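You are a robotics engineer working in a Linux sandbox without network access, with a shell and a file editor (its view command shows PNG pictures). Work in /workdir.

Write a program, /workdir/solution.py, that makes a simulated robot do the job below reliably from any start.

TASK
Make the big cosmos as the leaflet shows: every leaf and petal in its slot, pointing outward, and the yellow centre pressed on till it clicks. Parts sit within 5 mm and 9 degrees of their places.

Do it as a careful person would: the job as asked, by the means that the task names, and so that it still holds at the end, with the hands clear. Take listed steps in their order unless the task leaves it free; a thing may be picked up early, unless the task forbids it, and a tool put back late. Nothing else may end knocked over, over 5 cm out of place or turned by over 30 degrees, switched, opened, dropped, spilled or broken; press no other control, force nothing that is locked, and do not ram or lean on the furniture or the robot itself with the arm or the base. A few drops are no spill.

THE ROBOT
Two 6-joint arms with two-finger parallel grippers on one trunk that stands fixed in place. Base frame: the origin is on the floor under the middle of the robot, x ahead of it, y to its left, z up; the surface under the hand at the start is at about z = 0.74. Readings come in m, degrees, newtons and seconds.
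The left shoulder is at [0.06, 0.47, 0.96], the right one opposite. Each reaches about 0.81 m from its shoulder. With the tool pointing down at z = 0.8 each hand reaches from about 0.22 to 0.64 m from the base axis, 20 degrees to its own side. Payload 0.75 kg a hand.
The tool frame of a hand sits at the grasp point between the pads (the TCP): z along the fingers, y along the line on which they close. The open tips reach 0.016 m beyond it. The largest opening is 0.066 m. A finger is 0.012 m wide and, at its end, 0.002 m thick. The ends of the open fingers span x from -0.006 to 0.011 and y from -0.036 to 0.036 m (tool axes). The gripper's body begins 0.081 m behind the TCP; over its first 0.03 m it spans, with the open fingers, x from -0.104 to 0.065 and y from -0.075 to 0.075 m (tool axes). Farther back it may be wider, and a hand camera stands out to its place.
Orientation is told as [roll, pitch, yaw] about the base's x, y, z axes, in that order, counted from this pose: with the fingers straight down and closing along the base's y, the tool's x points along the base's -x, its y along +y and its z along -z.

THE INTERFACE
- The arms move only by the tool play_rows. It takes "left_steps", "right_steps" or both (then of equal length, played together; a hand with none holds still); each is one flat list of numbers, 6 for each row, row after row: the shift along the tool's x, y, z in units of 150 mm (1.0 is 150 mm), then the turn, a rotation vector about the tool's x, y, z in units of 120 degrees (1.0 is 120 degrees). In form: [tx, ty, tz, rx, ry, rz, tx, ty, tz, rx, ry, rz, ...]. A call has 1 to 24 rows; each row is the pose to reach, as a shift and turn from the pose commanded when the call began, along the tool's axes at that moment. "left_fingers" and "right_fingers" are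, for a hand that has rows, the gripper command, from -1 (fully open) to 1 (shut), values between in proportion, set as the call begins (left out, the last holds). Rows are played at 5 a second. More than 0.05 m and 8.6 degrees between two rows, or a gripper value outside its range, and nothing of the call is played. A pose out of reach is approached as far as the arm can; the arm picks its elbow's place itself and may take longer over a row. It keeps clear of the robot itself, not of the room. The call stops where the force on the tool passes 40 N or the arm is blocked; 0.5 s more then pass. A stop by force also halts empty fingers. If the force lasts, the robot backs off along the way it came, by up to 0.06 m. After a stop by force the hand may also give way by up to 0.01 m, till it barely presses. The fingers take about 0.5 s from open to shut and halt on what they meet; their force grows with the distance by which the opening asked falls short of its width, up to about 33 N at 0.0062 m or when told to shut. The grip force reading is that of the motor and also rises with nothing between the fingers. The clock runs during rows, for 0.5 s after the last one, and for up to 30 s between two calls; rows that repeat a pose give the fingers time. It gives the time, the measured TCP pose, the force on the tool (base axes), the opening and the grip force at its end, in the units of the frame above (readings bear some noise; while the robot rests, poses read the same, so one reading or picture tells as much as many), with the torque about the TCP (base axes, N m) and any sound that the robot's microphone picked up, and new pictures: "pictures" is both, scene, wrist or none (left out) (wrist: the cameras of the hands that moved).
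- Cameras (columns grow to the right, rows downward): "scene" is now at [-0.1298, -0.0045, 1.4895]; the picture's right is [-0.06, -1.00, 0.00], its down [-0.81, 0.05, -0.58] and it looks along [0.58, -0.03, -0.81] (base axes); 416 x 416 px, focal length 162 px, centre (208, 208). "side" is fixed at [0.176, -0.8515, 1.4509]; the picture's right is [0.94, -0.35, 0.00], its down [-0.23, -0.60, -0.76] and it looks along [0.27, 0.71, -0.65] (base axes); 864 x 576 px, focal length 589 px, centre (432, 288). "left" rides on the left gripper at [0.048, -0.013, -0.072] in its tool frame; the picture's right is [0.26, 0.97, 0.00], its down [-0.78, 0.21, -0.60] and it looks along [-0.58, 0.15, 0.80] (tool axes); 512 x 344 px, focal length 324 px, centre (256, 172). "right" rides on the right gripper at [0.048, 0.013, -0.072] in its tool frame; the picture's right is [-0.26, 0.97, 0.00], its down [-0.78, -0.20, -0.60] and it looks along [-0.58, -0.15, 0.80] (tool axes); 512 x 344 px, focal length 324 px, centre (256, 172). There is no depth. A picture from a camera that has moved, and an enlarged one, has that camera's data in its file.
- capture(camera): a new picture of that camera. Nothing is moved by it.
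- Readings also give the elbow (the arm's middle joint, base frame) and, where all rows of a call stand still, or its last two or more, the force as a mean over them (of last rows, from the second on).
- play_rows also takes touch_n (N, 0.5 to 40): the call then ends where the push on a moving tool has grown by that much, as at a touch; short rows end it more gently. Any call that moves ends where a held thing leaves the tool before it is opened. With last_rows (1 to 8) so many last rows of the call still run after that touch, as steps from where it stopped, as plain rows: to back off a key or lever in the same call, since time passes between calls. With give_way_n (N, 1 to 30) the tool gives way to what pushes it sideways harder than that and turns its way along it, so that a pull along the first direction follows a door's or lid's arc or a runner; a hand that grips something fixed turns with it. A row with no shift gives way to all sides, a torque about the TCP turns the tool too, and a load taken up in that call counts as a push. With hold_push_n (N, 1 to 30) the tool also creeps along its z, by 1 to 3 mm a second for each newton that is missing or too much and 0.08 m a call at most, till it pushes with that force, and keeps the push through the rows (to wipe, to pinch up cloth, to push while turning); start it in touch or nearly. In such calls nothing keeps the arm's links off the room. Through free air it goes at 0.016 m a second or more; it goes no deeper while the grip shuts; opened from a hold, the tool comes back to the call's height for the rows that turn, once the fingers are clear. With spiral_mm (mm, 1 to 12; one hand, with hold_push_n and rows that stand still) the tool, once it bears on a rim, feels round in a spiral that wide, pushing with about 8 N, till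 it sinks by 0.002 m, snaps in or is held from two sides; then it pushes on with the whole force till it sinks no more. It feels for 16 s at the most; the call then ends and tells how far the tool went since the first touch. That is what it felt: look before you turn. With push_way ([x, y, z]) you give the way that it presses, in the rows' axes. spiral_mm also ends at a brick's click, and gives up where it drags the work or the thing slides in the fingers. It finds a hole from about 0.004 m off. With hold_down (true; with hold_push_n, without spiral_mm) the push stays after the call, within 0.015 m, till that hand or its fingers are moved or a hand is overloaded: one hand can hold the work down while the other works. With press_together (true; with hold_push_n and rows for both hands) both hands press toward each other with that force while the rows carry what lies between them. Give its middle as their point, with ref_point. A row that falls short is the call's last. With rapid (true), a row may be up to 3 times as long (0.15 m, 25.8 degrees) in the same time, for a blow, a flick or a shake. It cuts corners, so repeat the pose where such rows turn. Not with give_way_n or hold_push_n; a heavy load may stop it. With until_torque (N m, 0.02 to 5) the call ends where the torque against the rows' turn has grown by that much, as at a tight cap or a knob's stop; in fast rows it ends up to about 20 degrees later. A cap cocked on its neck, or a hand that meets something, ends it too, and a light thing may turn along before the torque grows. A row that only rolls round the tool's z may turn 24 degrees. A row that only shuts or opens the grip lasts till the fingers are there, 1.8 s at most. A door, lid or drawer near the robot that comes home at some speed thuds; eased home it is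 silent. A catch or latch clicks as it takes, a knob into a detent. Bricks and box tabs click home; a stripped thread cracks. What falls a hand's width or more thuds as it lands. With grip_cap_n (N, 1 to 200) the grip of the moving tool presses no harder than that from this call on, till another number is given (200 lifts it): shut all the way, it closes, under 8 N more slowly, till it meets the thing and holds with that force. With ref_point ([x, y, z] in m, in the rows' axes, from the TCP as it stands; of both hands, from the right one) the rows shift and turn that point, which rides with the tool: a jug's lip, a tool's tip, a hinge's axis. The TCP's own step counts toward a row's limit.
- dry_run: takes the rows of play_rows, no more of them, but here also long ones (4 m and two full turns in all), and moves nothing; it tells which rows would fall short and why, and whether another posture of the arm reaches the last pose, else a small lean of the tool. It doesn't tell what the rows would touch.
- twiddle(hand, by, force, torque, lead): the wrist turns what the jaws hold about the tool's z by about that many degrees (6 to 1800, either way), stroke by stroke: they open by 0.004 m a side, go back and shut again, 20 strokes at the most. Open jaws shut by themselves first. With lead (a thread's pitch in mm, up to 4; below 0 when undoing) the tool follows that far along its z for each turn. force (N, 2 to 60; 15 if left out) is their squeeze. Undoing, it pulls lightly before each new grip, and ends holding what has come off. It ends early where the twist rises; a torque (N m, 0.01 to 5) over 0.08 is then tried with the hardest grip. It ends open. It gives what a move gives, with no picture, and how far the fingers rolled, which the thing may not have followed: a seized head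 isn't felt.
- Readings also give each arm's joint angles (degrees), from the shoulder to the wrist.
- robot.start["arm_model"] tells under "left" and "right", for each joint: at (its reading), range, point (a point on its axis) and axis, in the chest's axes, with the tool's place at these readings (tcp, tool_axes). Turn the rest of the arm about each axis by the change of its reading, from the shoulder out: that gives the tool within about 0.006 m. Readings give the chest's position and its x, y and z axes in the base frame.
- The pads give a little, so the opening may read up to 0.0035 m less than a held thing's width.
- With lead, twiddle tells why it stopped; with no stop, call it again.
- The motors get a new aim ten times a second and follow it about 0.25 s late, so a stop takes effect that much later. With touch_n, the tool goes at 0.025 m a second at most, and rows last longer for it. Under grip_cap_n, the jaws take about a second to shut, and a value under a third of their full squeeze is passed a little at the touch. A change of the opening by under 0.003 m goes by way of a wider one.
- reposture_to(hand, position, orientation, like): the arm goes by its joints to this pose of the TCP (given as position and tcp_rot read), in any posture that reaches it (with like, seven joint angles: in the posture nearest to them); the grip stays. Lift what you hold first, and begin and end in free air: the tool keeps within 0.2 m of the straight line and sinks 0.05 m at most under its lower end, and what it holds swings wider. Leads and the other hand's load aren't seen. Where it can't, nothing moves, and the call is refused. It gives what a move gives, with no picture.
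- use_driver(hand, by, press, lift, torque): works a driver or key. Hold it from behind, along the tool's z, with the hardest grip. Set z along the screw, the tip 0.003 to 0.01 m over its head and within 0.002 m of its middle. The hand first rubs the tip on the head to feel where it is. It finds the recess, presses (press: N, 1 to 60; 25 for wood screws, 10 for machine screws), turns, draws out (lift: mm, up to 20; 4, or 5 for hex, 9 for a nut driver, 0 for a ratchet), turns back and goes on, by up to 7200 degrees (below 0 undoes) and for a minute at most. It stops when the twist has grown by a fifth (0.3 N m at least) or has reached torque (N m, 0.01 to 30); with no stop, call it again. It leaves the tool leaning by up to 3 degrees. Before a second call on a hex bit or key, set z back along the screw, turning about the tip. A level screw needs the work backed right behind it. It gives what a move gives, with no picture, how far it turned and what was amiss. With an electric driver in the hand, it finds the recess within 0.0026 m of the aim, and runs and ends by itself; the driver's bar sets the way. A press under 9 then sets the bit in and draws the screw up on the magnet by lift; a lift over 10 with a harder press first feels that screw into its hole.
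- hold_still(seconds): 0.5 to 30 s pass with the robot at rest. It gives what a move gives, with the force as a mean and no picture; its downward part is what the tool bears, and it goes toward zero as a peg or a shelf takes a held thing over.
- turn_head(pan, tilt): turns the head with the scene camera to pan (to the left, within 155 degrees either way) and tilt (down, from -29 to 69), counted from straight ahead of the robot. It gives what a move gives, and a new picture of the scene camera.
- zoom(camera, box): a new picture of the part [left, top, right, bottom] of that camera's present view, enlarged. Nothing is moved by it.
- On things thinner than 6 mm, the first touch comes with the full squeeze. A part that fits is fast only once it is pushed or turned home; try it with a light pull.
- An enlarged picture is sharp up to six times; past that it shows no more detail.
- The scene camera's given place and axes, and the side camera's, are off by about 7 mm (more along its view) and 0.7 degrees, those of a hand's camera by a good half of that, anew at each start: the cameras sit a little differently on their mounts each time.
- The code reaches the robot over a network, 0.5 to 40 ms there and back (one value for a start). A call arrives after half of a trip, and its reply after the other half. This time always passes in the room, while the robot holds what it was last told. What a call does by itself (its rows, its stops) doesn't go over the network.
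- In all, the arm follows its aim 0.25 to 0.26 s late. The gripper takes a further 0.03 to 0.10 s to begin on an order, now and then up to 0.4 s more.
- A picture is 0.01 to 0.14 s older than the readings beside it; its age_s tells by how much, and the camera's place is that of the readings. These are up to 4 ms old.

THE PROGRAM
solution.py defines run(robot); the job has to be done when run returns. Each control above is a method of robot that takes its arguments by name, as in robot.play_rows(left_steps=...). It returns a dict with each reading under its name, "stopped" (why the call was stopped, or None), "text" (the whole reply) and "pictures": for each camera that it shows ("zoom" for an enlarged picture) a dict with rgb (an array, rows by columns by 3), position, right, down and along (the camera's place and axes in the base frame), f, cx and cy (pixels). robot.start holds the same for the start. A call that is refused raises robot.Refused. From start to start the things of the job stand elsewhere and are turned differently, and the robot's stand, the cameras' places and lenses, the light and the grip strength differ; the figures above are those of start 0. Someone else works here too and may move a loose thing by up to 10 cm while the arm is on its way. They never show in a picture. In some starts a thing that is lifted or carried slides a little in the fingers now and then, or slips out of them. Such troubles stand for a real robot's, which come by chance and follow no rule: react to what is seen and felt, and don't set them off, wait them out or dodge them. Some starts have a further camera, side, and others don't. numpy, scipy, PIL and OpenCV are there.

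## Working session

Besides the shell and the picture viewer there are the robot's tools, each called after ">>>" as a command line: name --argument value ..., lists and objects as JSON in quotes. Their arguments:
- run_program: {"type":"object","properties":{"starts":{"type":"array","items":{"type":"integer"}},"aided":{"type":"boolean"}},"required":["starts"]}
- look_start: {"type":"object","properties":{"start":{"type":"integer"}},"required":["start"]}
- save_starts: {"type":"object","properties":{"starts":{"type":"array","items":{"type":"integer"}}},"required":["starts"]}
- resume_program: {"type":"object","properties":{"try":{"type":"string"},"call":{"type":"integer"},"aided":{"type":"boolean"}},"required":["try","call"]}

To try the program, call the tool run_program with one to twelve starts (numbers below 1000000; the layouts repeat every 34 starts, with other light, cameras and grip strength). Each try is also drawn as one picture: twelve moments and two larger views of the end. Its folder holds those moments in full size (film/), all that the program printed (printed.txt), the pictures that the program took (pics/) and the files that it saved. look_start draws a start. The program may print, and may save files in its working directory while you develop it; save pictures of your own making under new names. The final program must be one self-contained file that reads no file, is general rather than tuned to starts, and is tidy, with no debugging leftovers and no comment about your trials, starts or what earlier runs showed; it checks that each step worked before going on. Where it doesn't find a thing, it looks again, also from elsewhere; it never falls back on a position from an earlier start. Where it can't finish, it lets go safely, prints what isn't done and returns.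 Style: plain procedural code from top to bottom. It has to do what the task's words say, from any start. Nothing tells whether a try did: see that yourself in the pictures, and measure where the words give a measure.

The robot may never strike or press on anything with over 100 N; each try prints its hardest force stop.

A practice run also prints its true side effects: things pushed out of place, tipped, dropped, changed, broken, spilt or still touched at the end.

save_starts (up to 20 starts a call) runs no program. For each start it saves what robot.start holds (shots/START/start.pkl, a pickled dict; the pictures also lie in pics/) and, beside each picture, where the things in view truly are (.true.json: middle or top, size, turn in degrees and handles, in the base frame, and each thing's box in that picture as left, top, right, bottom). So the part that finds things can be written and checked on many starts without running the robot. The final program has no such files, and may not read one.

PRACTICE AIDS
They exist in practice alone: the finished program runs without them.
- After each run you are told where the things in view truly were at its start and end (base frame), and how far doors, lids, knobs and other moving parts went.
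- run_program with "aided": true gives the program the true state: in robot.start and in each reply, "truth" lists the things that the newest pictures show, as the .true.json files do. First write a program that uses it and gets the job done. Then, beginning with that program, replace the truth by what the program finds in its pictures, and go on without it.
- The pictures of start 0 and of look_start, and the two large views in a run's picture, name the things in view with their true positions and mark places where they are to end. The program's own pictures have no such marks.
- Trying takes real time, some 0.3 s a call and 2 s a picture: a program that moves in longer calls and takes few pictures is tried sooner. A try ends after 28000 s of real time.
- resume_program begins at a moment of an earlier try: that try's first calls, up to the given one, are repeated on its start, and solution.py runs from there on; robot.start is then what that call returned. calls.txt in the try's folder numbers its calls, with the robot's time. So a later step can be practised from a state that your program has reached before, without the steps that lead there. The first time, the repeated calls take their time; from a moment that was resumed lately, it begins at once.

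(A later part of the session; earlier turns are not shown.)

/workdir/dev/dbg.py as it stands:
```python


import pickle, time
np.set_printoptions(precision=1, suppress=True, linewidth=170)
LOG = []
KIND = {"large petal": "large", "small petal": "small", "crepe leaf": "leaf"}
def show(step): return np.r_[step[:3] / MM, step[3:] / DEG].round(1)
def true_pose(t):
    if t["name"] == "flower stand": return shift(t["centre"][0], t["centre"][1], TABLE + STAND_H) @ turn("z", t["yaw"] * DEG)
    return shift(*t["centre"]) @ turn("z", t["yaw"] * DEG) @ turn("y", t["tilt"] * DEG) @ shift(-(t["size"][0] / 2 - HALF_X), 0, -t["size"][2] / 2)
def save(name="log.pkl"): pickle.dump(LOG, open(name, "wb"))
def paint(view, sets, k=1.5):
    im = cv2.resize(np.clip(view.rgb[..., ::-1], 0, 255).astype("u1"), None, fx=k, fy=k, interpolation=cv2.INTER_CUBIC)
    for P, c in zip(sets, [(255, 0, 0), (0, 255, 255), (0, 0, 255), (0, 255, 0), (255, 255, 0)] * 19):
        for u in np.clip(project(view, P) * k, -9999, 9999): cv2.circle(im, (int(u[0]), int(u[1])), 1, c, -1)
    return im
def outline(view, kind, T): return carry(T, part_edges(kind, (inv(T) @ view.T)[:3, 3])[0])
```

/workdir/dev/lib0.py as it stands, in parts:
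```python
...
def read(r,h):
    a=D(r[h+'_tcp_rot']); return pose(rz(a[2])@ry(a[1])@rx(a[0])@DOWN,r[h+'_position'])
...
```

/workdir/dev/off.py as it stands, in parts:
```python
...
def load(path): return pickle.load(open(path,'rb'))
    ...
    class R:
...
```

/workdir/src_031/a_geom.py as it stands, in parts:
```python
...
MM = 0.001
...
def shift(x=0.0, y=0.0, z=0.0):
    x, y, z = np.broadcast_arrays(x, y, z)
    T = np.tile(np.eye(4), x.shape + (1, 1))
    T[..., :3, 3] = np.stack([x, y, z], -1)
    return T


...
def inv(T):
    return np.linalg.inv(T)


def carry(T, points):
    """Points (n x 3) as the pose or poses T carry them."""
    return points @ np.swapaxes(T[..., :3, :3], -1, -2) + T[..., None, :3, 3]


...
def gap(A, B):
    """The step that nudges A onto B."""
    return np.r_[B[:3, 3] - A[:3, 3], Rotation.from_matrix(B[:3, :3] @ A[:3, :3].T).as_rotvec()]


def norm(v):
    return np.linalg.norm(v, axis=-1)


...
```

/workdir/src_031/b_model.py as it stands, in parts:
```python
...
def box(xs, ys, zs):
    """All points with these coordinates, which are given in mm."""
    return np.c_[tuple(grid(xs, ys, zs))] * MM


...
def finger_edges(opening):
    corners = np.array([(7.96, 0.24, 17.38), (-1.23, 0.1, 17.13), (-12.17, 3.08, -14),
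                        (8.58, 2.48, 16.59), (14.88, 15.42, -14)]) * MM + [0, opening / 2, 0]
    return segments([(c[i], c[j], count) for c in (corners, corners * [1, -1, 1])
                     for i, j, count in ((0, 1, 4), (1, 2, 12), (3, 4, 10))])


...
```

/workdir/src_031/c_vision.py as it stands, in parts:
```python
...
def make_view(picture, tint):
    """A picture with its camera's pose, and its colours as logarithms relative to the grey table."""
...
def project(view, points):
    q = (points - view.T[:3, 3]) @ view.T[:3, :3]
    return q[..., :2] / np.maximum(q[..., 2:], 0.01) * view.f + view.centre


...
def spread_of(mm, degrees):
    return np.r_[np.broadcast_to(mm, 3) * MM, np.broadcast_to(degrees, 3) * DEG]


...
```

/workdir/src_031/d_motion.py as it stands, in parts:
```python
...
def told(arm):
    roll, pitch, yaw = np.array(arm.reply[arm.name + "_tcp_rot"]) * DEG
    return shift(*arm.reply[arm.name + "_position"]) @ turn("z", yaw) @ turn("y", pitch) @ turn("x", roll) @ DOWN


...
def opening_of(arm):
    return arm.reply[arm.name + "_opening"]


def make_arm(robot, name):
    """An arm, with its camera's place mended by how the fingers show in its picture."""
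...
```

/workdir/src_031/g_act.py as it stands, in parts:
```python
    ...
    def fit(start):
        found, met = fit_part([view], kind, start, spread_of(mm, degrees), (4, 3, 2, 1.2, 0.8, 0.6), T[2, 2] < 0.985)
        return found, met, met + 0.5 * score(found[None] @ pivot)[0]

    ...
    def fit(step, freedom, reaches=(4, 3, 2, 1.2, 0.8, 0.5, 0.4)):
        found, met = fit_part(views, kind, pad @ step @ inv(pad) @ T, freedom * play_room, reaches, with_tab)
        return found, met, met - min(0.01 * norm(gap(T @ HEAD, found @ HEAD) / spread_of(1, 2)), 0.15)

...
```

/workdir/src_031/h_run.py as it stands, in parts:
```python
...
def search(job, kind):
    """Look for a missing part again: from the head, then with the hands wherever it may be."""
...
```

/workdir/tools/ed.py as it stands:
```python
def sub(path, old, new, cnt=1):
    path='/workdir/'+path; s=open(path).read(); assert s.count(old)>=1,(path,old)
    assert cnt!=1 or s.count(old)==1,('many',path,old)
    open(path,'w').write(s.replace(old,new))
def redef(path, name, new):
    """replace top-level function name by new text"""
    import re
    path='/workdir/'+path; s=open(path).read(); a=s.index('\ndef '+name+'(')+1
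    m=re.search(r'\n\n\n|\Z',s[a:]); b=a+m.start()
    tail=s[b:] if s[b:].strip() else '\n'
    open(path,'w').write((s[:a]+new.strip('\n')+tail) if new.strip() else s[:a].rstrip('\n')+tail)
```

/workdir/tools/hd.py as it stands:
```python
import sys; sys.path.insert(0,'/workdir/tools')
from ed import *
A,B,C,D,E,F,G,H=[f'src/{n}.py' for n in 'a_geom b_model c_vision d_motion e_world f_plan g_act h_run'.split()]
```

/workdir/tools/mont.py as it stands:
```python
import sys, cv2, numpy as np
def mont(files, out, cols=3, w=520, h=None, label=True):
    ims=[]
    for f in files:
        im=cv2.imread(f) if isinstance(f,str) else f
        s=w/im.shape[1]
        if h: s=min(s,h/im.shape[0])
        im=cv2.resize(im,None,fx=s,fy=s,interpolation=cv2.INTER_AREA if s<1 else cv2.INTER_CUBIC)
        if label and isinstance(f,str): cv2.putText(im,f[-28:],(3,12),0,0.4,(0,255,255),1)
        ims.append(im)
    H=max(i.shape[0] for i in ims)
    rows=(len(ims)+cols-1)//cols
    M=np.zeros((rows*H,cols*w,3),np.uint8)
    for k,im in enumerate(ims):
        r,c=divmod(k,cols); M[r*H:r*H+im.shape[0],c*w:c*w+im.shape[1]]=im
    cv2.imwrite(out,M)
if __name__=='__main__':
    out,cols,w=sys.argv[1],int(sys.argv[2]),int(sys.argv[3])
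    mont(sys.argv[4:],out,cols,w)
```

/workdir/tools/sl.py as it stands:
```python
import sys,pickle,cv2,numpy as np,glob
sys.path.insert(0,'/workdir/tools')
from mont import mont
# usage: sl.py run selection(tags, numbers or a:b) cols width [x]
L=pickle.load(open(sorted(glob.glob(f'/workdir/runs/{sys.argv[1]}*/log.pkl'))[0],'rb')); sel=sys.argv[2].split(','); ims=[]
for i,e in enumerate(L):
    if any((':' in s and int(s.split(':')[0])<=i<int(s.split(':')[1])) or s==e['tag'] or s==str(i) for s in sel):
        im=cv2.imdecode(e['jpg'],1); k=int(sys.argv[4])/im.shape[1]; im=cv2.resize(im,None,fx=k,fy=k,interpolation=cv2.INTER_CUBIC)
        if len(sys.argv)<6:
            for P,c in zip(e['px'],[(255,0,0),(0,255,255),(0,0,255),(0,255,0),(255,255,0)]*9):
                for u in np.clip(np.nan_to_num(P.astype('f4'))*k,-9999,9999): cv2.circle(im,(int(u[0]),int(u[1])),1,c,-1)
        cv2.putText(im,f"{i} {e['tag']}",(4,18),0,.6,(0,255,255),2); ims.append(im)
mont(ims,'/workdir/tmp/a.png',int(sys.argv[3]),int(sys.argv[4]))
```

View /workdir/tmp/a.png

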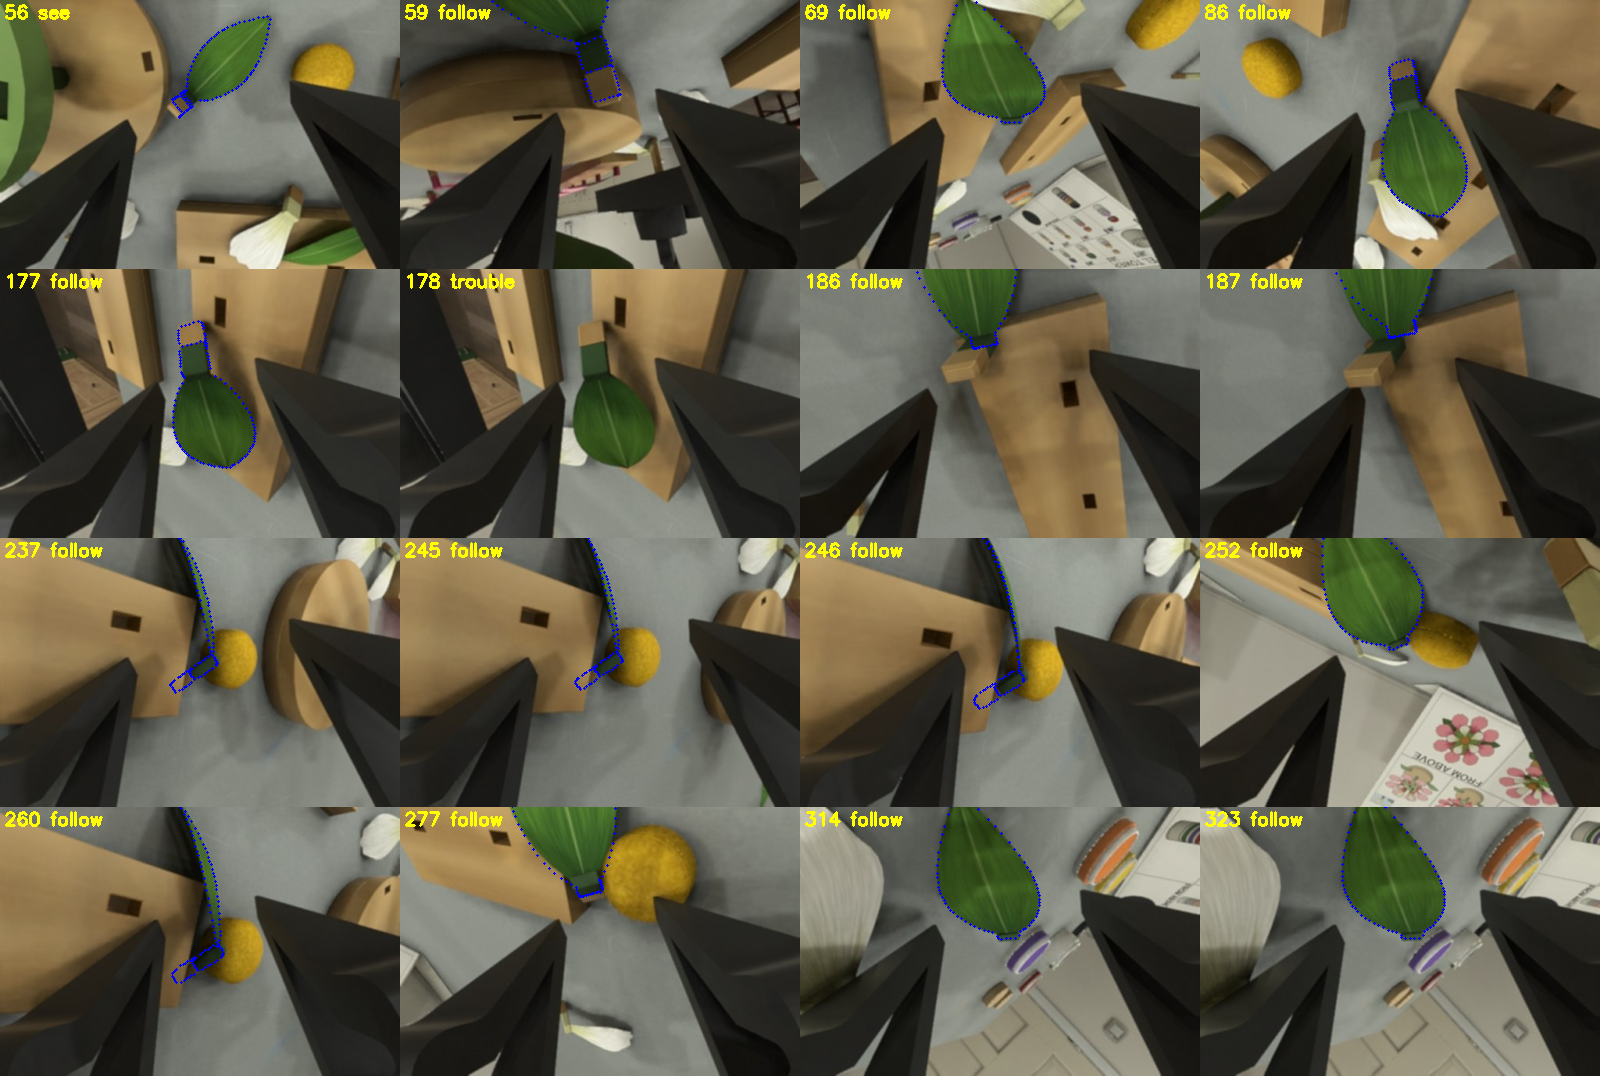

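```bash
cd /workdir; cat tools/leafp.py | head -30; python tools/leafp.py 031 | cut -c1-200 | tail -70
```

```text
import sys,re,glob,collections
for pre in sys.argv[1:]:
  for f in sorted(glob.glob(f'/workdir/runs/{pre}*/dev.txt')):
    t=open(f).read(); arm=''
    for s in re.split(r'\n(?=\[\d+s/)',t):
        m=re.search(r'TAKE (\w+)',s)
        if m: arm=m[1][0]
        if 'INSERT leaf' not in s.split('\n')[0]: continue
        for p in re.findall(r'PUSH from (\[.*?\]).*?sunk (\[.*?\]) (\d+)x(.*?)=> (True|False) (\[.*?\])',s,re.S):
            c=lambda x:re.sub(r' +',' ',x).replace('[ ','[').replace(' ]',']')
            sw=[x.split()[-1] for x in re.findall(r' d \[(.*?)\]',p[3])]
            print(f.split('/')[-2][:3]+'_'+f.split('start')[1][:-8],arm,c(p[1]),p[4][0],' '.join(sw),end=' ; ')
    print()
031_37 r [1. -0.4 -2.3] T 0. 0. 0. ; 031_37 r [1.3 -0.4 -0.6] T 0. 0. -4.5 ; 
031_41 r [2.8 0.5 -4.9] T -0.6 -0.2 -0.3 ; 031_41 r [1.7 0.7 1.] F -0.2 -6.9 ; 031_41 r [4.8 2.8 -1.5] F -3.8 ; 031_41 r [2.9 1.1 0.9] F -0.3 -10.7 ; 031_41 r [1.5 -1.4 -2.2] T -0.2 0. -1.5 ; 
031_43 r [0.1 1. 1.9] F -0.7 -2.1 ; 031_43 r [2.5 0.8 -3.4] T -0.1 0.1 -2. ; 031_43 l [1.6 0. -3.7] T -0.2 -0.1 0.1 ; 
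031_45 r [2.3 -1. -1.9] T -0.8 -0.1 0. ; 031_45 r [1.4 -0.9 -0.6] T -0.1 -0.1 0. ; 
031_47 r [1.8 -0.1 -2.4] T -0. -0. -3.8 ; 031_47 r [2.4 -0.6 -3.8] T 0. -0.3 -2. ; 
031_49 r [0.3 0.4 0.9] F -0.4 -0.5 ; 031_49 r [3. 2.1 0.2] F -0.6 -4.1 ; 031_49 r [2.9 0.3 -0.8] T -0.1 -1.5 -3.5 ; 031_49 r [2.9 0.4 -4.1] T -1.8 -0. -2.1 ; 
031_53 r [1.6 1. 0.3] F -0.2 -5.2 ; 031_53 r [0.8 2.6 0.1] F -0.5 -3.2 ; 031_53 r [2.9 -0.8 -2.9] T -0.7 -0.3 -1.5 ; 031_53 r [2.1 0.5 -2.6] T -0.3 0.1 0.6 ; 
031_69 r [3.7 2.7 -0.8] F -5.3 ; 031_69 r [6.4 3.5 -0.7] F -6.4 ; 031_69 r [2.8 1. -0.8] F -4.4 ; 031_69 r [1. 1.6 1.5] F -1.1 -3.3 ; 031_69 r [2.2 0.6 1.9] F -0.3 -0.3 ; 031_69 r [0.9 -0.1 0.3] F -1.
031_72 r [1.4 0. -1.7] T -0. 0. -2.6 ; 031_72 r [2. 0.7 -1.4] T -0.3 -0.1 -3.1 ; 
031_74 r [2.2 0.5 -2.9] T -0.3 -0.1 -0. ; 031_74 l [1.5 0.4 -2.6] T -0.1 -0. -1.7 ; 
031_84 r [3.3 0.3 -4.7] F -3.8 ; 031_84 r [2.6 -0.3 -4.4] T -0.6 -0.4 -0. ; 031_84 r [-0.3 -1.1 2.5] F -0.9 -13.7 ; 031_84 r [3.5 1.5 -1.5] F -1.7 -0.3 -2.9 ; 031_84 r [3. 1.2 -3.5] F -0.4 -0.1 -3.3 ;
031_86 l [2.9 1.5 -2.1] F -5.1 ; 031_86 l [1.6 1.8 -0.1] F -0.5 -4.2 ; 031_86 l [4.9 -0.7 -1.6] F -2.8 ; 031_86 l [3. -0.9 -2.7] T -2.1 -0.7 -3.5 ; 031_86 l [0.9 -1. -2.4] T -0.4 -0.5 -2.7 ; 
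```

```bash
cd /workdir; cat > tools/rim.py <<'E'
import sys,re,glob
rows=[]
for run in sys.argv[1:]:
  for d in sorted(glob.glob(f'/workdir/runs/{run}*/dev.txt')):
    t=open(d).read()
    for s in re.split(r'\n(?=\[\d+s/)',t):
        m=re.search(r'TAKE (\w+) leaf \[.*?\] up\[(.*?)\] grip\d+ (\d+)f\[\s*33\.?\d* +-?0\.?\d* +37\.?\d*\s*\] askew(\d+)',s)
        if not m: continue
        up=[int(x) for x in m[2].split()]; sh=re.search(r'shut([\d.]+)',s); at=re.findall(r'at \[(.*?)\]',s)
        h=re.search(r'held #(\d+) ([\d.]+) (\S*\[.*?\])',s)
        if not sh and '!!' not in s: continue
        rows.append((int(m[4]),abs(up[1]),d.split('/')[-2],m[1][0],up,m[3],sh and sh[1],h and h[2],h and re.sub(' +',' ',h[3]),'!!' in s))
import collections
c=collections.Counter((r[0],r[1]>15,r[-1]) for r in rows); print(sorted(c.items()))
for r in sorted(rows):
    if r[-1] or r[0]>0 or r[1]>15: print(*r)
E
python tools/rim.py 024 025 026 027 028 031
```

```text
[((0, False, False), 93), ((0, False, True), 3), ((0, True, False), 1), ((0, True, True), 4), ((8, False, False), 2), ((10, False, True), 3), ((10, True, True), 6), ((12, False, True), 1), ((12, True, True), 1)]
0 0 028_start40 l [-56, 0, 82] 20 None None None True
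0 1 028_start40 l [-52, -1, 85] 5 None None None True
0 5 031_start69 r [-53, 5, 84] 5 2.5 0.2 5f[31.8 -0.5 39. ] True
0 21 028_start51 r [-64, -21, 73] 5 None None None True
0 22 028_start51 r [-68, -22, 68] 5 None None None True
0 22 028_start51 r [-65, -22, 72] 12 None None None True
0 23 028_start51 r [-61, -23, 75] 12 None None None True
0 25 026_start10 r [-53, 25, 80] 5 39.2 0.88 5f[33. -0.2 36.4] False
8 1 027_start12 r [-4, -1, 99] 5 39.0 0.87 6f[32.9 -0.7 35.5] False
8 4 027_start11 r [-2, -4, 99] 5 40.0 0.9 5f[32.8 0.2 37.1] False
10 0 031_start74 r [-55, 0, 82] 5 2.3 0.29 29f[37.8 -1.4 47.2] True
10 2 028_start40 l [-53, -2, 84] 12 None None None True
10 2 028_start40 l [-52, -2, 84] 12 None None None True
10 28 031_start69 r [-33, -28, 89] 20 None None None True
10 43 031_start69 l [-33, -43, 83] 20 None None None True
10 43 031_start69 r [-32, -43, 84] 12 None None None True
10 61 031_start69 r [-35, 61, 70] 5 None None None True
10 62 031_start69 r [-36, -62, 68] 5 None None None True
10 62 031_start69 r [-36, -62, 69] 5 None None None True
12 0 031_start69 r [-60, 0, 79] 12 2.2 0.13 20f[32.1 -1. 36.5] True
12 61 031_start69 r [-36, -61, 69] 20 2.2 0.23 13f[33.8 0.4 35.5] True
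```

```bash
cd /workdir; cat > tmp/t4.py <<'E'
exec(open('/workdir/dev/off.py').read())
W=np.array([33,0,45.7])*MM
for d in sorted(glob.glob('/workdir/runs/031*'))+sorted(glob.glob('/workdir/runs/028*')):
    L=load(d+'/log.pkl'); out=[]; last=-9
    for i,e in enumerate(L):
        if e['tag']=='held' and e.get('kind')=='leaf' and e['opening']>.03:
            h=e['held']; p=e['prior']
            f=lambda h:f"{carry(h,W[None])[0,1]/MM:.1f}/{np.degrees(np.arcsin(h[1,2])):.1f}/{np.degrees(np.arcsin(h[1,0])):.1f}"
            if L[i-1]['tag']=='follow': out.append(f'\n   #{i} o{e["opening"]/MM:.1f} [{f(p)}]'); n=0
            n+=1
            if n<=4: out.append(f(h))
    print(d[-11:],*out)
E
python tmp/t4.py | head -90
```

```text
031_start37 
   #5 o39.3 [0.0/0.0/-0.0] 0.2/0.6/0.2 0.2/0.6/0.1 0.2/0.6/0.2 0.1/0.5/0.3 
   #25 o39.0 [-0.0/-0.0/0.0] 0.2/-2.3/2.2 0.2/-2.2/2.1 0.1/-2.2/2.2 0.2/-2.2/2.2
031_start41 
   #5 o39.3 [-0.0/-0.0/-0.0] 0.1/-1.4/1.3 0.1/-1.5/1.4 0.1/-1.4/1.3 0.1/-1.4/1.3 
   #29 o39.0 [0.0/0.0/-0.0] 0.1/-2.0/1.9 0.1/-2.1/1.7 0.1/-2.0/1.8 0.1/-2.1/1.8 
   #56 o38.9 [-0.0/-0.0/0.0] 0.0/2.5/-2.4 0.1/2.4/-2.5 0.1/2.7/-2.5 0.1/2.6/-2.5
031_start43 
   #6 o38.7 [-0.0/-0.0/-0.0] 0.1/1.5/-1.2 0.1/0.2/-0.1 0.1/0.1/0.0 0.1/0.1/-0.0 
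   #27 o39.0 [0.0/0.0/-0.0] 0.1/-0.4/1.0 0.1/-0.1/0.3 0.1/-0.2/0.3 0.1/-0.2/0.3 
   #55 o39.1 [0.0/0.0/0.0] -0.1/-1.5/1.6 -0.1/-1.4/1.7 -0.1/-1.5/1.6 -0.1/-1.5/1.6
031_start45 
   #10 o39.0 [0.0/0.0/0.0] 0.1/1.4/-1.0 0.1/1.4/-1.0 0.1/1.8/-1.1 0.1/1.7/-1.1 
   #34 o39.1 [0.0/0.0/-0.0] 0.1/1.5/-1.1 0.1/1.5/-1.1 0.1/1.6/-1.1 0.1/1.6/-1.1
031_start47 
   #11 o39.4 [-0.0/-0.0/0.0] 0.2/2.4/-2.9 0.2/2.5/-2.9 0.1/2.5/-2.8 0.1/2.4/-2.8 
   #36 o39.0 [-0.0/-0.0/0.0] 0.1/-1.6/1.9 0.1/-1.7/1.9 0.1/-1.6/1.9 0.1/-1.6/1.9
031_start49 
   #16 o39.0 [-0.0/-0.0/0.0] 0.1/2.2/-2.4 0.3/2.1/-2.8 0.2/2.2/-2.7 0.1/2.2/-2.4 
   #65 o39.1 [-0.0/-0.0/0.0] 0.3/-3.3/2.8 0.2/-3.1/2.8 0.2/-3.0/2.6 0.3/-3.0/2.5
031_start53 
   #5 o39.5 [-0.0/-0.0/0.0] 0.3/-1.6/0.7 0.3/-1.6/0.9 0.3/-1.6/0.9 0.2/-1.6/1.0 
   #38 o39.0 [0.0/0.0/0.0] 0.2/-1.9/2.1 0.1/-2.1/2.2 0.1/-2.0/2.1 0.2/-2.0/2.1
031_start69 
   #6 o38.7 [-0.0/-0.0/-0.0] 2.1/-5.7/4.6 2.6/-21.1/7.3 2.3/-15.2/8.3 
   #34 o38.9 [0.0/0.0/0.0] -0.3/-0.4/6.1 -0.3/-0.6/6.1 2.1/-6.6/5.4 2.2/-6.7/5.4 
   #114 o38.5 [-0.0/-0.0/-0.0] -0.3/0.4/5.4 -0.2/0.1/5.6 2.1/-6.0/4.9 2.2/-6.1/5.0 
   #159 o39.0 [0.0/0.0/0.0] -0.2/1.0/-1.4 -0.2/0.5/-0.8 -0.2/0.3/-0.6 -0.2/0.3/-0.6 
   #219 o39.2 [0.0/0.0/0.0] 2.1/-4.2/3.8 2.1/-4.4/3.8 2.2/-4.0/3.5 2.2/-4.2/3.6 
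   #335 o39.2 [0.0/0.0/-0.0] 2.1/-2.8/2.1 2.1/-2.5/1.8 2.0/-2.4/1.9 2.0/-2.4/1.9
031_start72 
   #20 o39.2 [0.0/0.0/-0.0] 0.1/-1.4/1.2 0.0/-1.4/1.1 0.1/-1.4/1.1 0.1/-1.5/1.1 
   #48 o39.3 [0.0/0.0/0.0] 0.0/2.1/-1.8 0.1/2.1/-2.0 0.1/2.4/-2.1 0.1/2.2/-2.0
031_start74 
   #17 o39.0 [0.0/0.0/0.0] 0.2/-0.3/0.5 0.2/-0.4/0.7 0.1/-0.3/0.7 0.1/-0.3/0.8 
   #42 o39.1 [0.0/0.0/-0.0] -0.3/1.1/-1.1 -0.2/0.2/-0.5 -0.2/0.2/-0.6 -0.2/0.2/-0.6
031_start84 
   #7 o39.0 [0.0/0.0/0.0] -0.0/-3.0/0.4 -0.0/-3.2/0.4 -0.0/-3.1/0.4 -0.0/-3.1/0.3 
   #33 o39.0 [0.0/0.0/-0.0] 0.1/-1.7/1.4 -0.0/-0.6/0.5 0.0/-0.5/0.4 0.0/-0.5/0.5 
   #48 o39.0 [-0.0/-0.0/0.0] 0.1/-1.4/1.1 0.1/-1.3/1.1 0.1/-1.3/1.1 0.0/-1.3/1.1 
   #82 o37.7 [-0.0/-0.0/-0.0] -0.0/2.8/-6.2 -0.4/8.6/-6.3 -0.4/8.7/-6.2 -0.4/8.7/-6.3
031_start86 
   #11 o39.4 [0.0/0.0/-0.0] -0.1/-2.2/1.7 -0.0/-2.1/1.7 -0.0/-2.2/1.7 -0.1/-2.2/1.8 
   #39 o39.2 [-0.0/-0.0/0.0] -0.1/-1.7/1.6 -0.1/-1.7/1.5 -0.1/-1.8/1.6 -0.1/-1.7/1.5 
   #75 o39.6 [-0.0/-0.0/-0.0] -0.1/-1.4/0.6 -0.1/-1.2/0.6 -0.1/-1.3/0.6 -0.1/-1.3/0.6
028_start34 
   #8 o39.1 [-0.0/-0.0/-0.0] 0.1/0.1/0.0 0.1/-0.0/0.1 0.1/0.1/0.1 0.1/0.0/0.2 
   #28 o39.4 [-0.0/-0.0/0.0] 0.2/-1.5/1.1 0.1/-1.3/1.0 0.1/-1.2/1.0 0.1/-1.3/1.1
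028_start35 
   #17 o38.9 [0.0/0.0/-0.0] 0.1/1.8/-1.8 0.1/1.8/-2.0 0.2/1.7/-1.9 0.2/1.7/-1.9 
   #40 o38.9 [-0.0/-0.0/0.0] -0.1/-0.1/0.2 -0.0/0.0/0.2 -0.1/-0.3/0.3 -0.1/-0.2/0.2 
   #54 o38.9 [0.0/0.0/0.0] -0.1/1.2/-1.3 -0.0/1.1/-1.3 -0.1/1.0/-1.2 -0.1/0.2/-0.2 
   #68 o39.4 [0.0/0.0/-0.0] -0.1/2.1/-2.2 -0.0/2.0/-2.2 -0.1/2.0/-2.2 -0.1/2.0/-2.2
028_start36 
   #5 o39.4 [0.0/0.0/-0.0] 0.1/1.8/1.8 0.2/1.9/1.6 0.1/2.0/1.6 0.1/2.0/1.7 
   #35 o38.9 [0.0/0.0/0.0] 0.2/-0.9/0.8 0.2/-0.9/0.7 0.2/-0.7/0.6 0.2/-0.9/0.8
028_start38 
   #14 o38.9 [0.0/0.0/-0.0] 0.3/2.5/-1.9 0.4/2.5/-2.1 0.4/2.5/-2.1 0.3/2.4/-2.1 
   #38 o38.8 [-0.0/-0.0/0.0] -0.1/0.9/-1.1 -0.2/0.9/-0.9 -0.2/0.8/-0.8 -0.1/0.9/-1.0
028_start39 
   #7 o39.3 [0.0/0.0/0.0] 0.2/1.1/0.2 0.1/1.0/0.3 0.1/0.9/0.5 0.1/0.9/0.4 
   #52 o39.1 [-0.0/-0.0/0.0] 0.2/1.6/-1.7 0.3/1.5/-1.7 0.2/1.6/-1.6 0.1/1.6/-1.5
028_start40 
   #11 o39.3 [0.0/0.0/0.0] 0.2/-0.1/0.5 0.3/-0.1/-0.1 0.3/-0.1/-0.0 0.3/-0.2/0.1 
   #40 o39.3 [0.0/0.0/0.0] -0.2/2.1/-1.8 -0.2/2.3/-1.9 -0.2/2.2/-1.8 -0.2/2.2/-1.8 
   #194 o39.1 [-0.0/-0.0/0.0] -0.1/2.1/-2.3 -0.1/2.0/-2.3 -0.1/1.8/-2.3 -0.1/1.8/-2.2 
   #215 o39.1 [-0.0/-0.0/-0.0] -0.1/-0.9/0.5 -0.2/-1.1/0.6 -0.1/-1.2/0.6 -0.1/-1.1/0.6 
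   #233 o39.0 [-0.0/-0.0/-0.0] -0.2/2.3/-1.8 -0.1/2.0/-1.8 -0.1/1.8/-1.7 -0.2/1.9/-1.8 
   #252 o39.3 [-0.0/-0.0/-0.0] -0.1/-0.8/0.9 -0.1/-1.1/0.8 -0.1/-1.2/0.9 -0.1/-1.2/0.9 
   #271 o39.2 [-0.0/-0.0/0.0] -0.2/3.4/-3.2 -0.2/3.2/-3.2 -0.2/2.9/-3.2 -0.2/2.9/-3.1
028_start42 
   #13 o39.1 [-0.0/-0.0/0.0] -0.3/0.9/-0.9 -0.3/0.0/-0.4 -0.3/0.1/-0.5 -0.3/0.1/-0.5 
   #43 o39.1 [0.0/0.0/-0.0] 0.1/-2.1/2.3 0.1/0.3/0.4 0.1/0.5/0.4 0.1/0.3/0.4
028_start50 
   #7 o39.0 [-0.0/-0.0/0.0] 0.0/-1.6/1.3 0.0/-1.8/1.4 0.0/-1.8/1.4 0.0/-1.8/1.4 
   #27 o39.2 [-0.0/-0.0/0.0] 0.0/1.4/-1.1 0.0/1.5/-1.2 0.0/1.4/-1.2 0.1/1.4/-1.2 
   #53 o39.4 [0.0/0.0/0.0] 0.1/1.2/-0.8 0.1/1.4/-1.1 0.1/1.4/-0.9 0.1/1.3/-0.9
028_start51 
   #8 o39.0 [0.0/0.0/0.0] 0.2/-2.2/1.7 0.1/-2.2/2.1 0.2/-2.2/1.9 0.1/-2.2/1.9 
   #177 o39.3 [0.0/0.0/-0.0] 0.2/-1.5/1.8 0.1/-1.7/1.9 0.2/-1.6/1.7 0.2/-1.6/1.6
028_start52 
   #10 o39.0 [-0.0/-0.0/0.0] -0.1/0.6/-1.1 -0.1/0.7/-0.9 -0.1/0.6/-1.0 -0.1/0.7/-1.1 
   #50 o38.9 [0.0/0.0/0.0] -0.1/-1.1/1.0 -0.1/-1.0/1.0 -0.1/-1.2/1.1 -0.1/-1.3/1.2
```

```bash
cd /workdir; ls runs/031_start69/pics | head -8; python tools/sl.py 031_start69 2,5,6,219 2 800; cp tmp/a.png tmp/b.png; python - <<'E'
import cv2,glob,numpy as np
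fs=sorted(glob.glob('/workdir/runs/031_start69/pics/000*.png')); print(fs)
E
```

```text
000_left.json
000_left.png
000_right.json
000_right.png
000_scene.json
000_scene.png
000_side.json
000_side.png
['/workdir/runs/031_start69/pics/000_left.png', '/workdir/runs/031_start69/pics/000_right.png', '/workdir/runs/031_start69/pics/000_scene.png', '/workdir/runs/031_start69/pics/000_side.png']
```

>>> save_starts --starts '[69]'

```text
shots/69: start.pkl, pics/000_scene.true.json, pics/000_right.true.json, pics/000_left.true.json, pics/000_side.true.json
```

```bash
cd /workdir; cat > tmp/t5.py <<'E'
exec(open('/workdir/dev/off.py').read())
st=load('/workdir/shots/69/start.pkl'); ims=[]
for n in ('left','right'):
    a=make_arm(Record(start=st),n); v=make_view(st['pictures'][n],a.tint); given=inv(told(a))@v.T; v.T=a.mount
    print(n,show(gap(given,a.mount)))
    im=cv2.resize(st['pictures'][n]['rgb'][...,::-1],None,fx=1.6,fy=1.6); im=((im/255)**.6*255).astype('u1')
    for u in project(v,finger_edges(opening_of(a))[0])*1.6: cv2.circle(im,(int(u[0]),int(u[1])),2,(0,0,255),-1)
    v.T=given
    for u in project(v,finger_edges(opening_of(a))[0])*1.6: cv2.circle(im,(int(u[0]),int(u[1])),1,(0,255,0),-1)
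    ims.append(im)
cv2.imwrite('tmp/a.png',np.hstack(ims))
E
python tmp/t5.py
```

```text
left [-4.  -3.4  4.9 -0.   0.1 -0.2]
right [ 2.5 -0.8 -0.9  0.1 -0.  -0. ]
```

View /workdir/tmp/a.png

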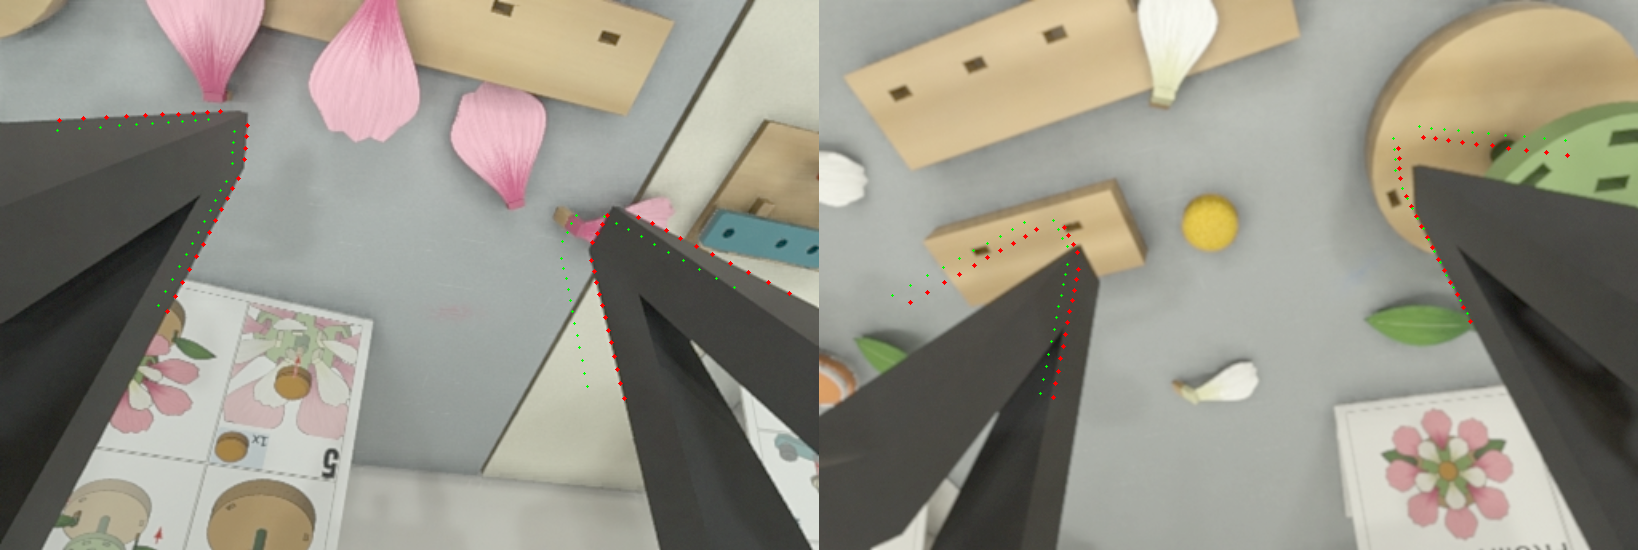

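>>> save_starts --starts '[340,341,342,343,344,345,346,347,348,349,350,351,352,353,354,355,356,357,358,359]'

```text
shots/340: start.pkl, pics/000_scene.true.json, pics/000_right.true.json, pics/000_left.true.json, pics/000_side.true.json
shots/341: start.pkl, pics/000_scene.true.json, pics/000_right.true.json, pics/000_left.true.json, pics/000_side.true.json
shots/342: start.pkl, pics/000_scene.true.json, pics/000_right.true.json, pics/000_left.true.json, pics/000_side.true.json
shots/343: start.pkl, pics/000_scene.true.json, pics/000_right.true.json, pics/000_left.true.json, pics/000_side.true.json
shots/344: start.pkl, pics/000_scene.true.json, pics/000_right.true.json, pics/000_left.true.json, pics/000_side.true.json
shots/345: start.pkl, pics/000_scene.true.json, pics/000_right.true.json, pics/000_left.true.json, pics/000_side.true.json
shots/346: start.pkl, pics/000_scene.true.json, pics/000_right.true.json, pics/000_left.true.json, pics/000_side.true.json
shots/347: start.pkl, pics/000_scene.true.json, pics/000_right.true.json, pics/000_left.true.json, pics/000_side.true.json
shots/348: start.pkl, pics/000_scene.true.json, pics/000_right.true.json, pics/000_left.true.json, pics/000_side.true.json
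shots/349: start.pkl, pics/000_scene.true.json, pics/000_right.true.json, pics/000_left.true.json, pics/000_side.true.json
shots/350: start.pkl, pics/000_scene.true.json, pics/000_right.true.json, pics/000_left.true.json, pics/000_side.true.json
shots/351: start.pkl, pics/000_scene.true.json, pics/000_right.true.json, pics/000_left.true.json, pics/000_side.true.json
shots/352: start.pkl, pics/000_scene.true.json, pics/000_right.true.json, pics/000_left.true.json, pics/000_side.true.json
shots/353: start.pkl, pics/000_scene.true.json, pics/000_right.true.json, pics/000_left.true.json, pics/000_side.true.json
shots/354: start.pkl, pics/000_scene.true.json, pics/000_right.true.json, pics/000_left.true.json, pics/000_side.true.json
shots/355: start.pkl, pics/000_scene.true.json, pics/000_right.true.json, pics/000_left.true.json, pics/000_side.true.json
shots/356: start.pkl, pics/000_scene.true.json, pics/000_right.true.json, pics/000_left.true.json, pics/000_side.true.json
shots/357: start.pkl, pics/000_scene.true.json, pics/000_right.true.json, pics/000_left.true.json, pics/000_side.true.json
shots/358: start.pkl, pics/000_scene.true.json, pics/000_right.true.json, pics/000_left.true.json, pics/000_side.true.json
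shots/359: start.pkl, pics/000_scene.true.json, pics/000_right.true.json, pics/000_left.true.json, pics/000_side.true.json
```

>>> save_starts --starts '[374,375,376,377,378,379,380,381,382,383,384,385,386,387,388,389,390,391,392,393]'

```text
shots/374: start.pkl, pics/000_scene.true.json, pics/000_right.true.json, pics/000_left.true.json, pics/000_side.true.json
shots/375: start.pkl, pics/000_scene.true.json, pics/000_right.true.json, pics/000_left.true.json, pics/000_side.true.json
shots/376: start.pkl, pics/000_scene.true.json, pics/000_right.true.json, pics/000_left.true.json, pics/000_side.true.json
shots/377: start.pkl, pics/000_scene.true.json, pics/000_right.true.json, pics/000_left.true.json, pics/000_side.true.json
shots/378: start.pkl, pics/000_scene.true.json, pics/000_right.true.json, pics/000_left.true.json, pics/000_side.true.json
shots/379: start.pkl, pics/000_scene.true.json, pics/000_right.true.json, pics/000_left.true.json, pics/000_side.true.json
shots/380: start.pkl, pics/000_scene.true.json, pics/000_right.true.json, pics/000_left.true.json, pics/000_side.true.json
shots/381: start.pkl, pics/000_scene.true.json, pics/000_right.true.json, pics/000_left.true.json, pics/000_side.true.json
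shots/382: start.pkl, pics/000_scene.true.json, pics/000_right.true.json, pics/000_left.true.json, pics/000_side.true.json
shots/383: start.pkl, pics/000_scene.true.json, pics/000_right.true.json, pics/000_left.true.json, pics/000_side.true.json
shots/384: start.pkl, pics/000_scene.true.json, pics/000_right.true.json, pics/000_left.true.json, pics/000_side.true.json
shots/385: start.pkl, pics/000_scene.true.json, pics/000_right.true.json, pics/000_left.true.json, pics/000_side.true.json
shots/386: start.pkl, pics/000_scene.true.json, pics/000_right.true.json, pics/000_left.true.json, pics/000_side.true.json
shots/387: start.pkl, pics/000_scene.true.json, pics/000_right.true.json, pics/000_left.true.json, pics/000_side.true.json
shots/388: start.pkl, pics/000_scene.true.json, pics/000_right.true.json, pics/000_left.true.json, pics/000_side.true.json
shots/389: start.pkl, pics/000_scene.true.json, pics/000_right.true.json, pics/000_left.true.json, pics/000_side.true.json
shots/390: start.pkl, pics/000_scene.true.json, pics/000_right.true.json, pics/000_left.true.json, pics/000_side.true.json
shots/391: start.pkl, pics/000_scene.true.json, pics/000_right.true.json, pics/000_left.true.json, pics/000_side.true.json
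shots/392: start.pkl, pics/000_scene.true.json, pics/000_right.true.json, pics/000_left.true.json, pics/000_side.true.json
shots/393: start.pkl, pics/000_scene.true.json, pics/000_right.true.json, pics/000_left.true.json, pics/000_side.true.json
```

```bash
cd /workdir; cp tools/hd.py tmp/e7.py; cat >> tmp/e7.py <<'E'
sub(D,'''    tool, _ = fit_edges([view], lambda eye: finger_edges(opening_of(arm)), np.eye(4), spread_of(3, 0.3),
                        (9, 8, 5, 3, 1.5, 1, 0.6, 0.6))
    arm.mount = inv(tool) @ given
''','''    fits = [fit_edges([view], lambda eye: finger_edges(opening_of(arm)), shift(*place), spread_of(5, 0.3),
                      (7, 5, 3, 1.5, 1, 0.6, 0.6)) for place in box(*[(-6, 0, 6)] * 3)]
    arm.mount = inv(max(fits, key=lambda fit: fit[1])[0]) @ given
''')
E
cat > tmp/t6.py <<'E'
exec(open('/workdir/dev/off.py').read())
import time
_fe=fit_edges; R=[]
def fit_edges(*a):
    r=_fe(*a); R.append(r); return r
out={}
for f in sorted(glob.glob('/workdir/shots/*/start.pkl')):
    st=load(f)
    for n in ('left','right'):
        R.clear(); t0=time.time(); a=make_arm(Record(start=st),n); b=max(R,key=lambda r:r[1])
        out[f.split('/')[-2],n]=(b[0],b[1],sum(norm((r[0]-b[0])[:3,3])<.001 for r in R))
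print(len(out),time.time()-t0)
pickle.dump(out,open(sys.argv[1],'wb'))
E
python tmp/t6.py tmp/m_old.pkl; python tmp/e7.py; python tmp/t6.py tmp/m_new.pkl; python - <<'E'
import pickle,numpy as np
np.set_printoptions(precision=1,suppress=True)
o,n=[pickle.load(open(f'/workdir/tmp/m_{k}.pkl','rb')) for k in ('old','new')]
print('new met pct',np.percentile([v[1] for v in n.values()],[0,2,10,50])*100,'agree',np.percentile([v[2] for v in n.values()],[0,2,10,50]))
print('std',np.std([v[0][:3,3] for v in n.values()],0)*1000, 'max',np.abs([v[0][:3,3] for v in n.values()]).max(0)*1000)
for k in o:
    d=(o[k][0]-n[k][0])[:3,3]*1000
    if np.linalg.norm(d)>.5 or n[k][1]<.8: print(k,round(o[k][1],2),round(n[k][1],2),d,n[k][0][:3,3]*1000,n[k][2])
E
```

```text
122 0.08584785461425781
122 0.8836164474487305
new met pct [ 92.3  94.2  96.2 100. ] agree [ 5.   7.8 12.  16. ]
std [3.4 2.4 4.1] max [ 9.2  5.6 12.1]
('358', 'left') 0.6 1.0 [-1.8  2.7  6.2] [  8.2  -3.7 -12.1] 5
('375', 'left') 0.77 0.96 [ 1.9 -2.6 -6. ] [-3.3  5.2  4.3] 6
('69', 'right') 0.25 0.98 [ 6.1 -2.   1.1] [-8.6  2.9 -0.2] 7
```

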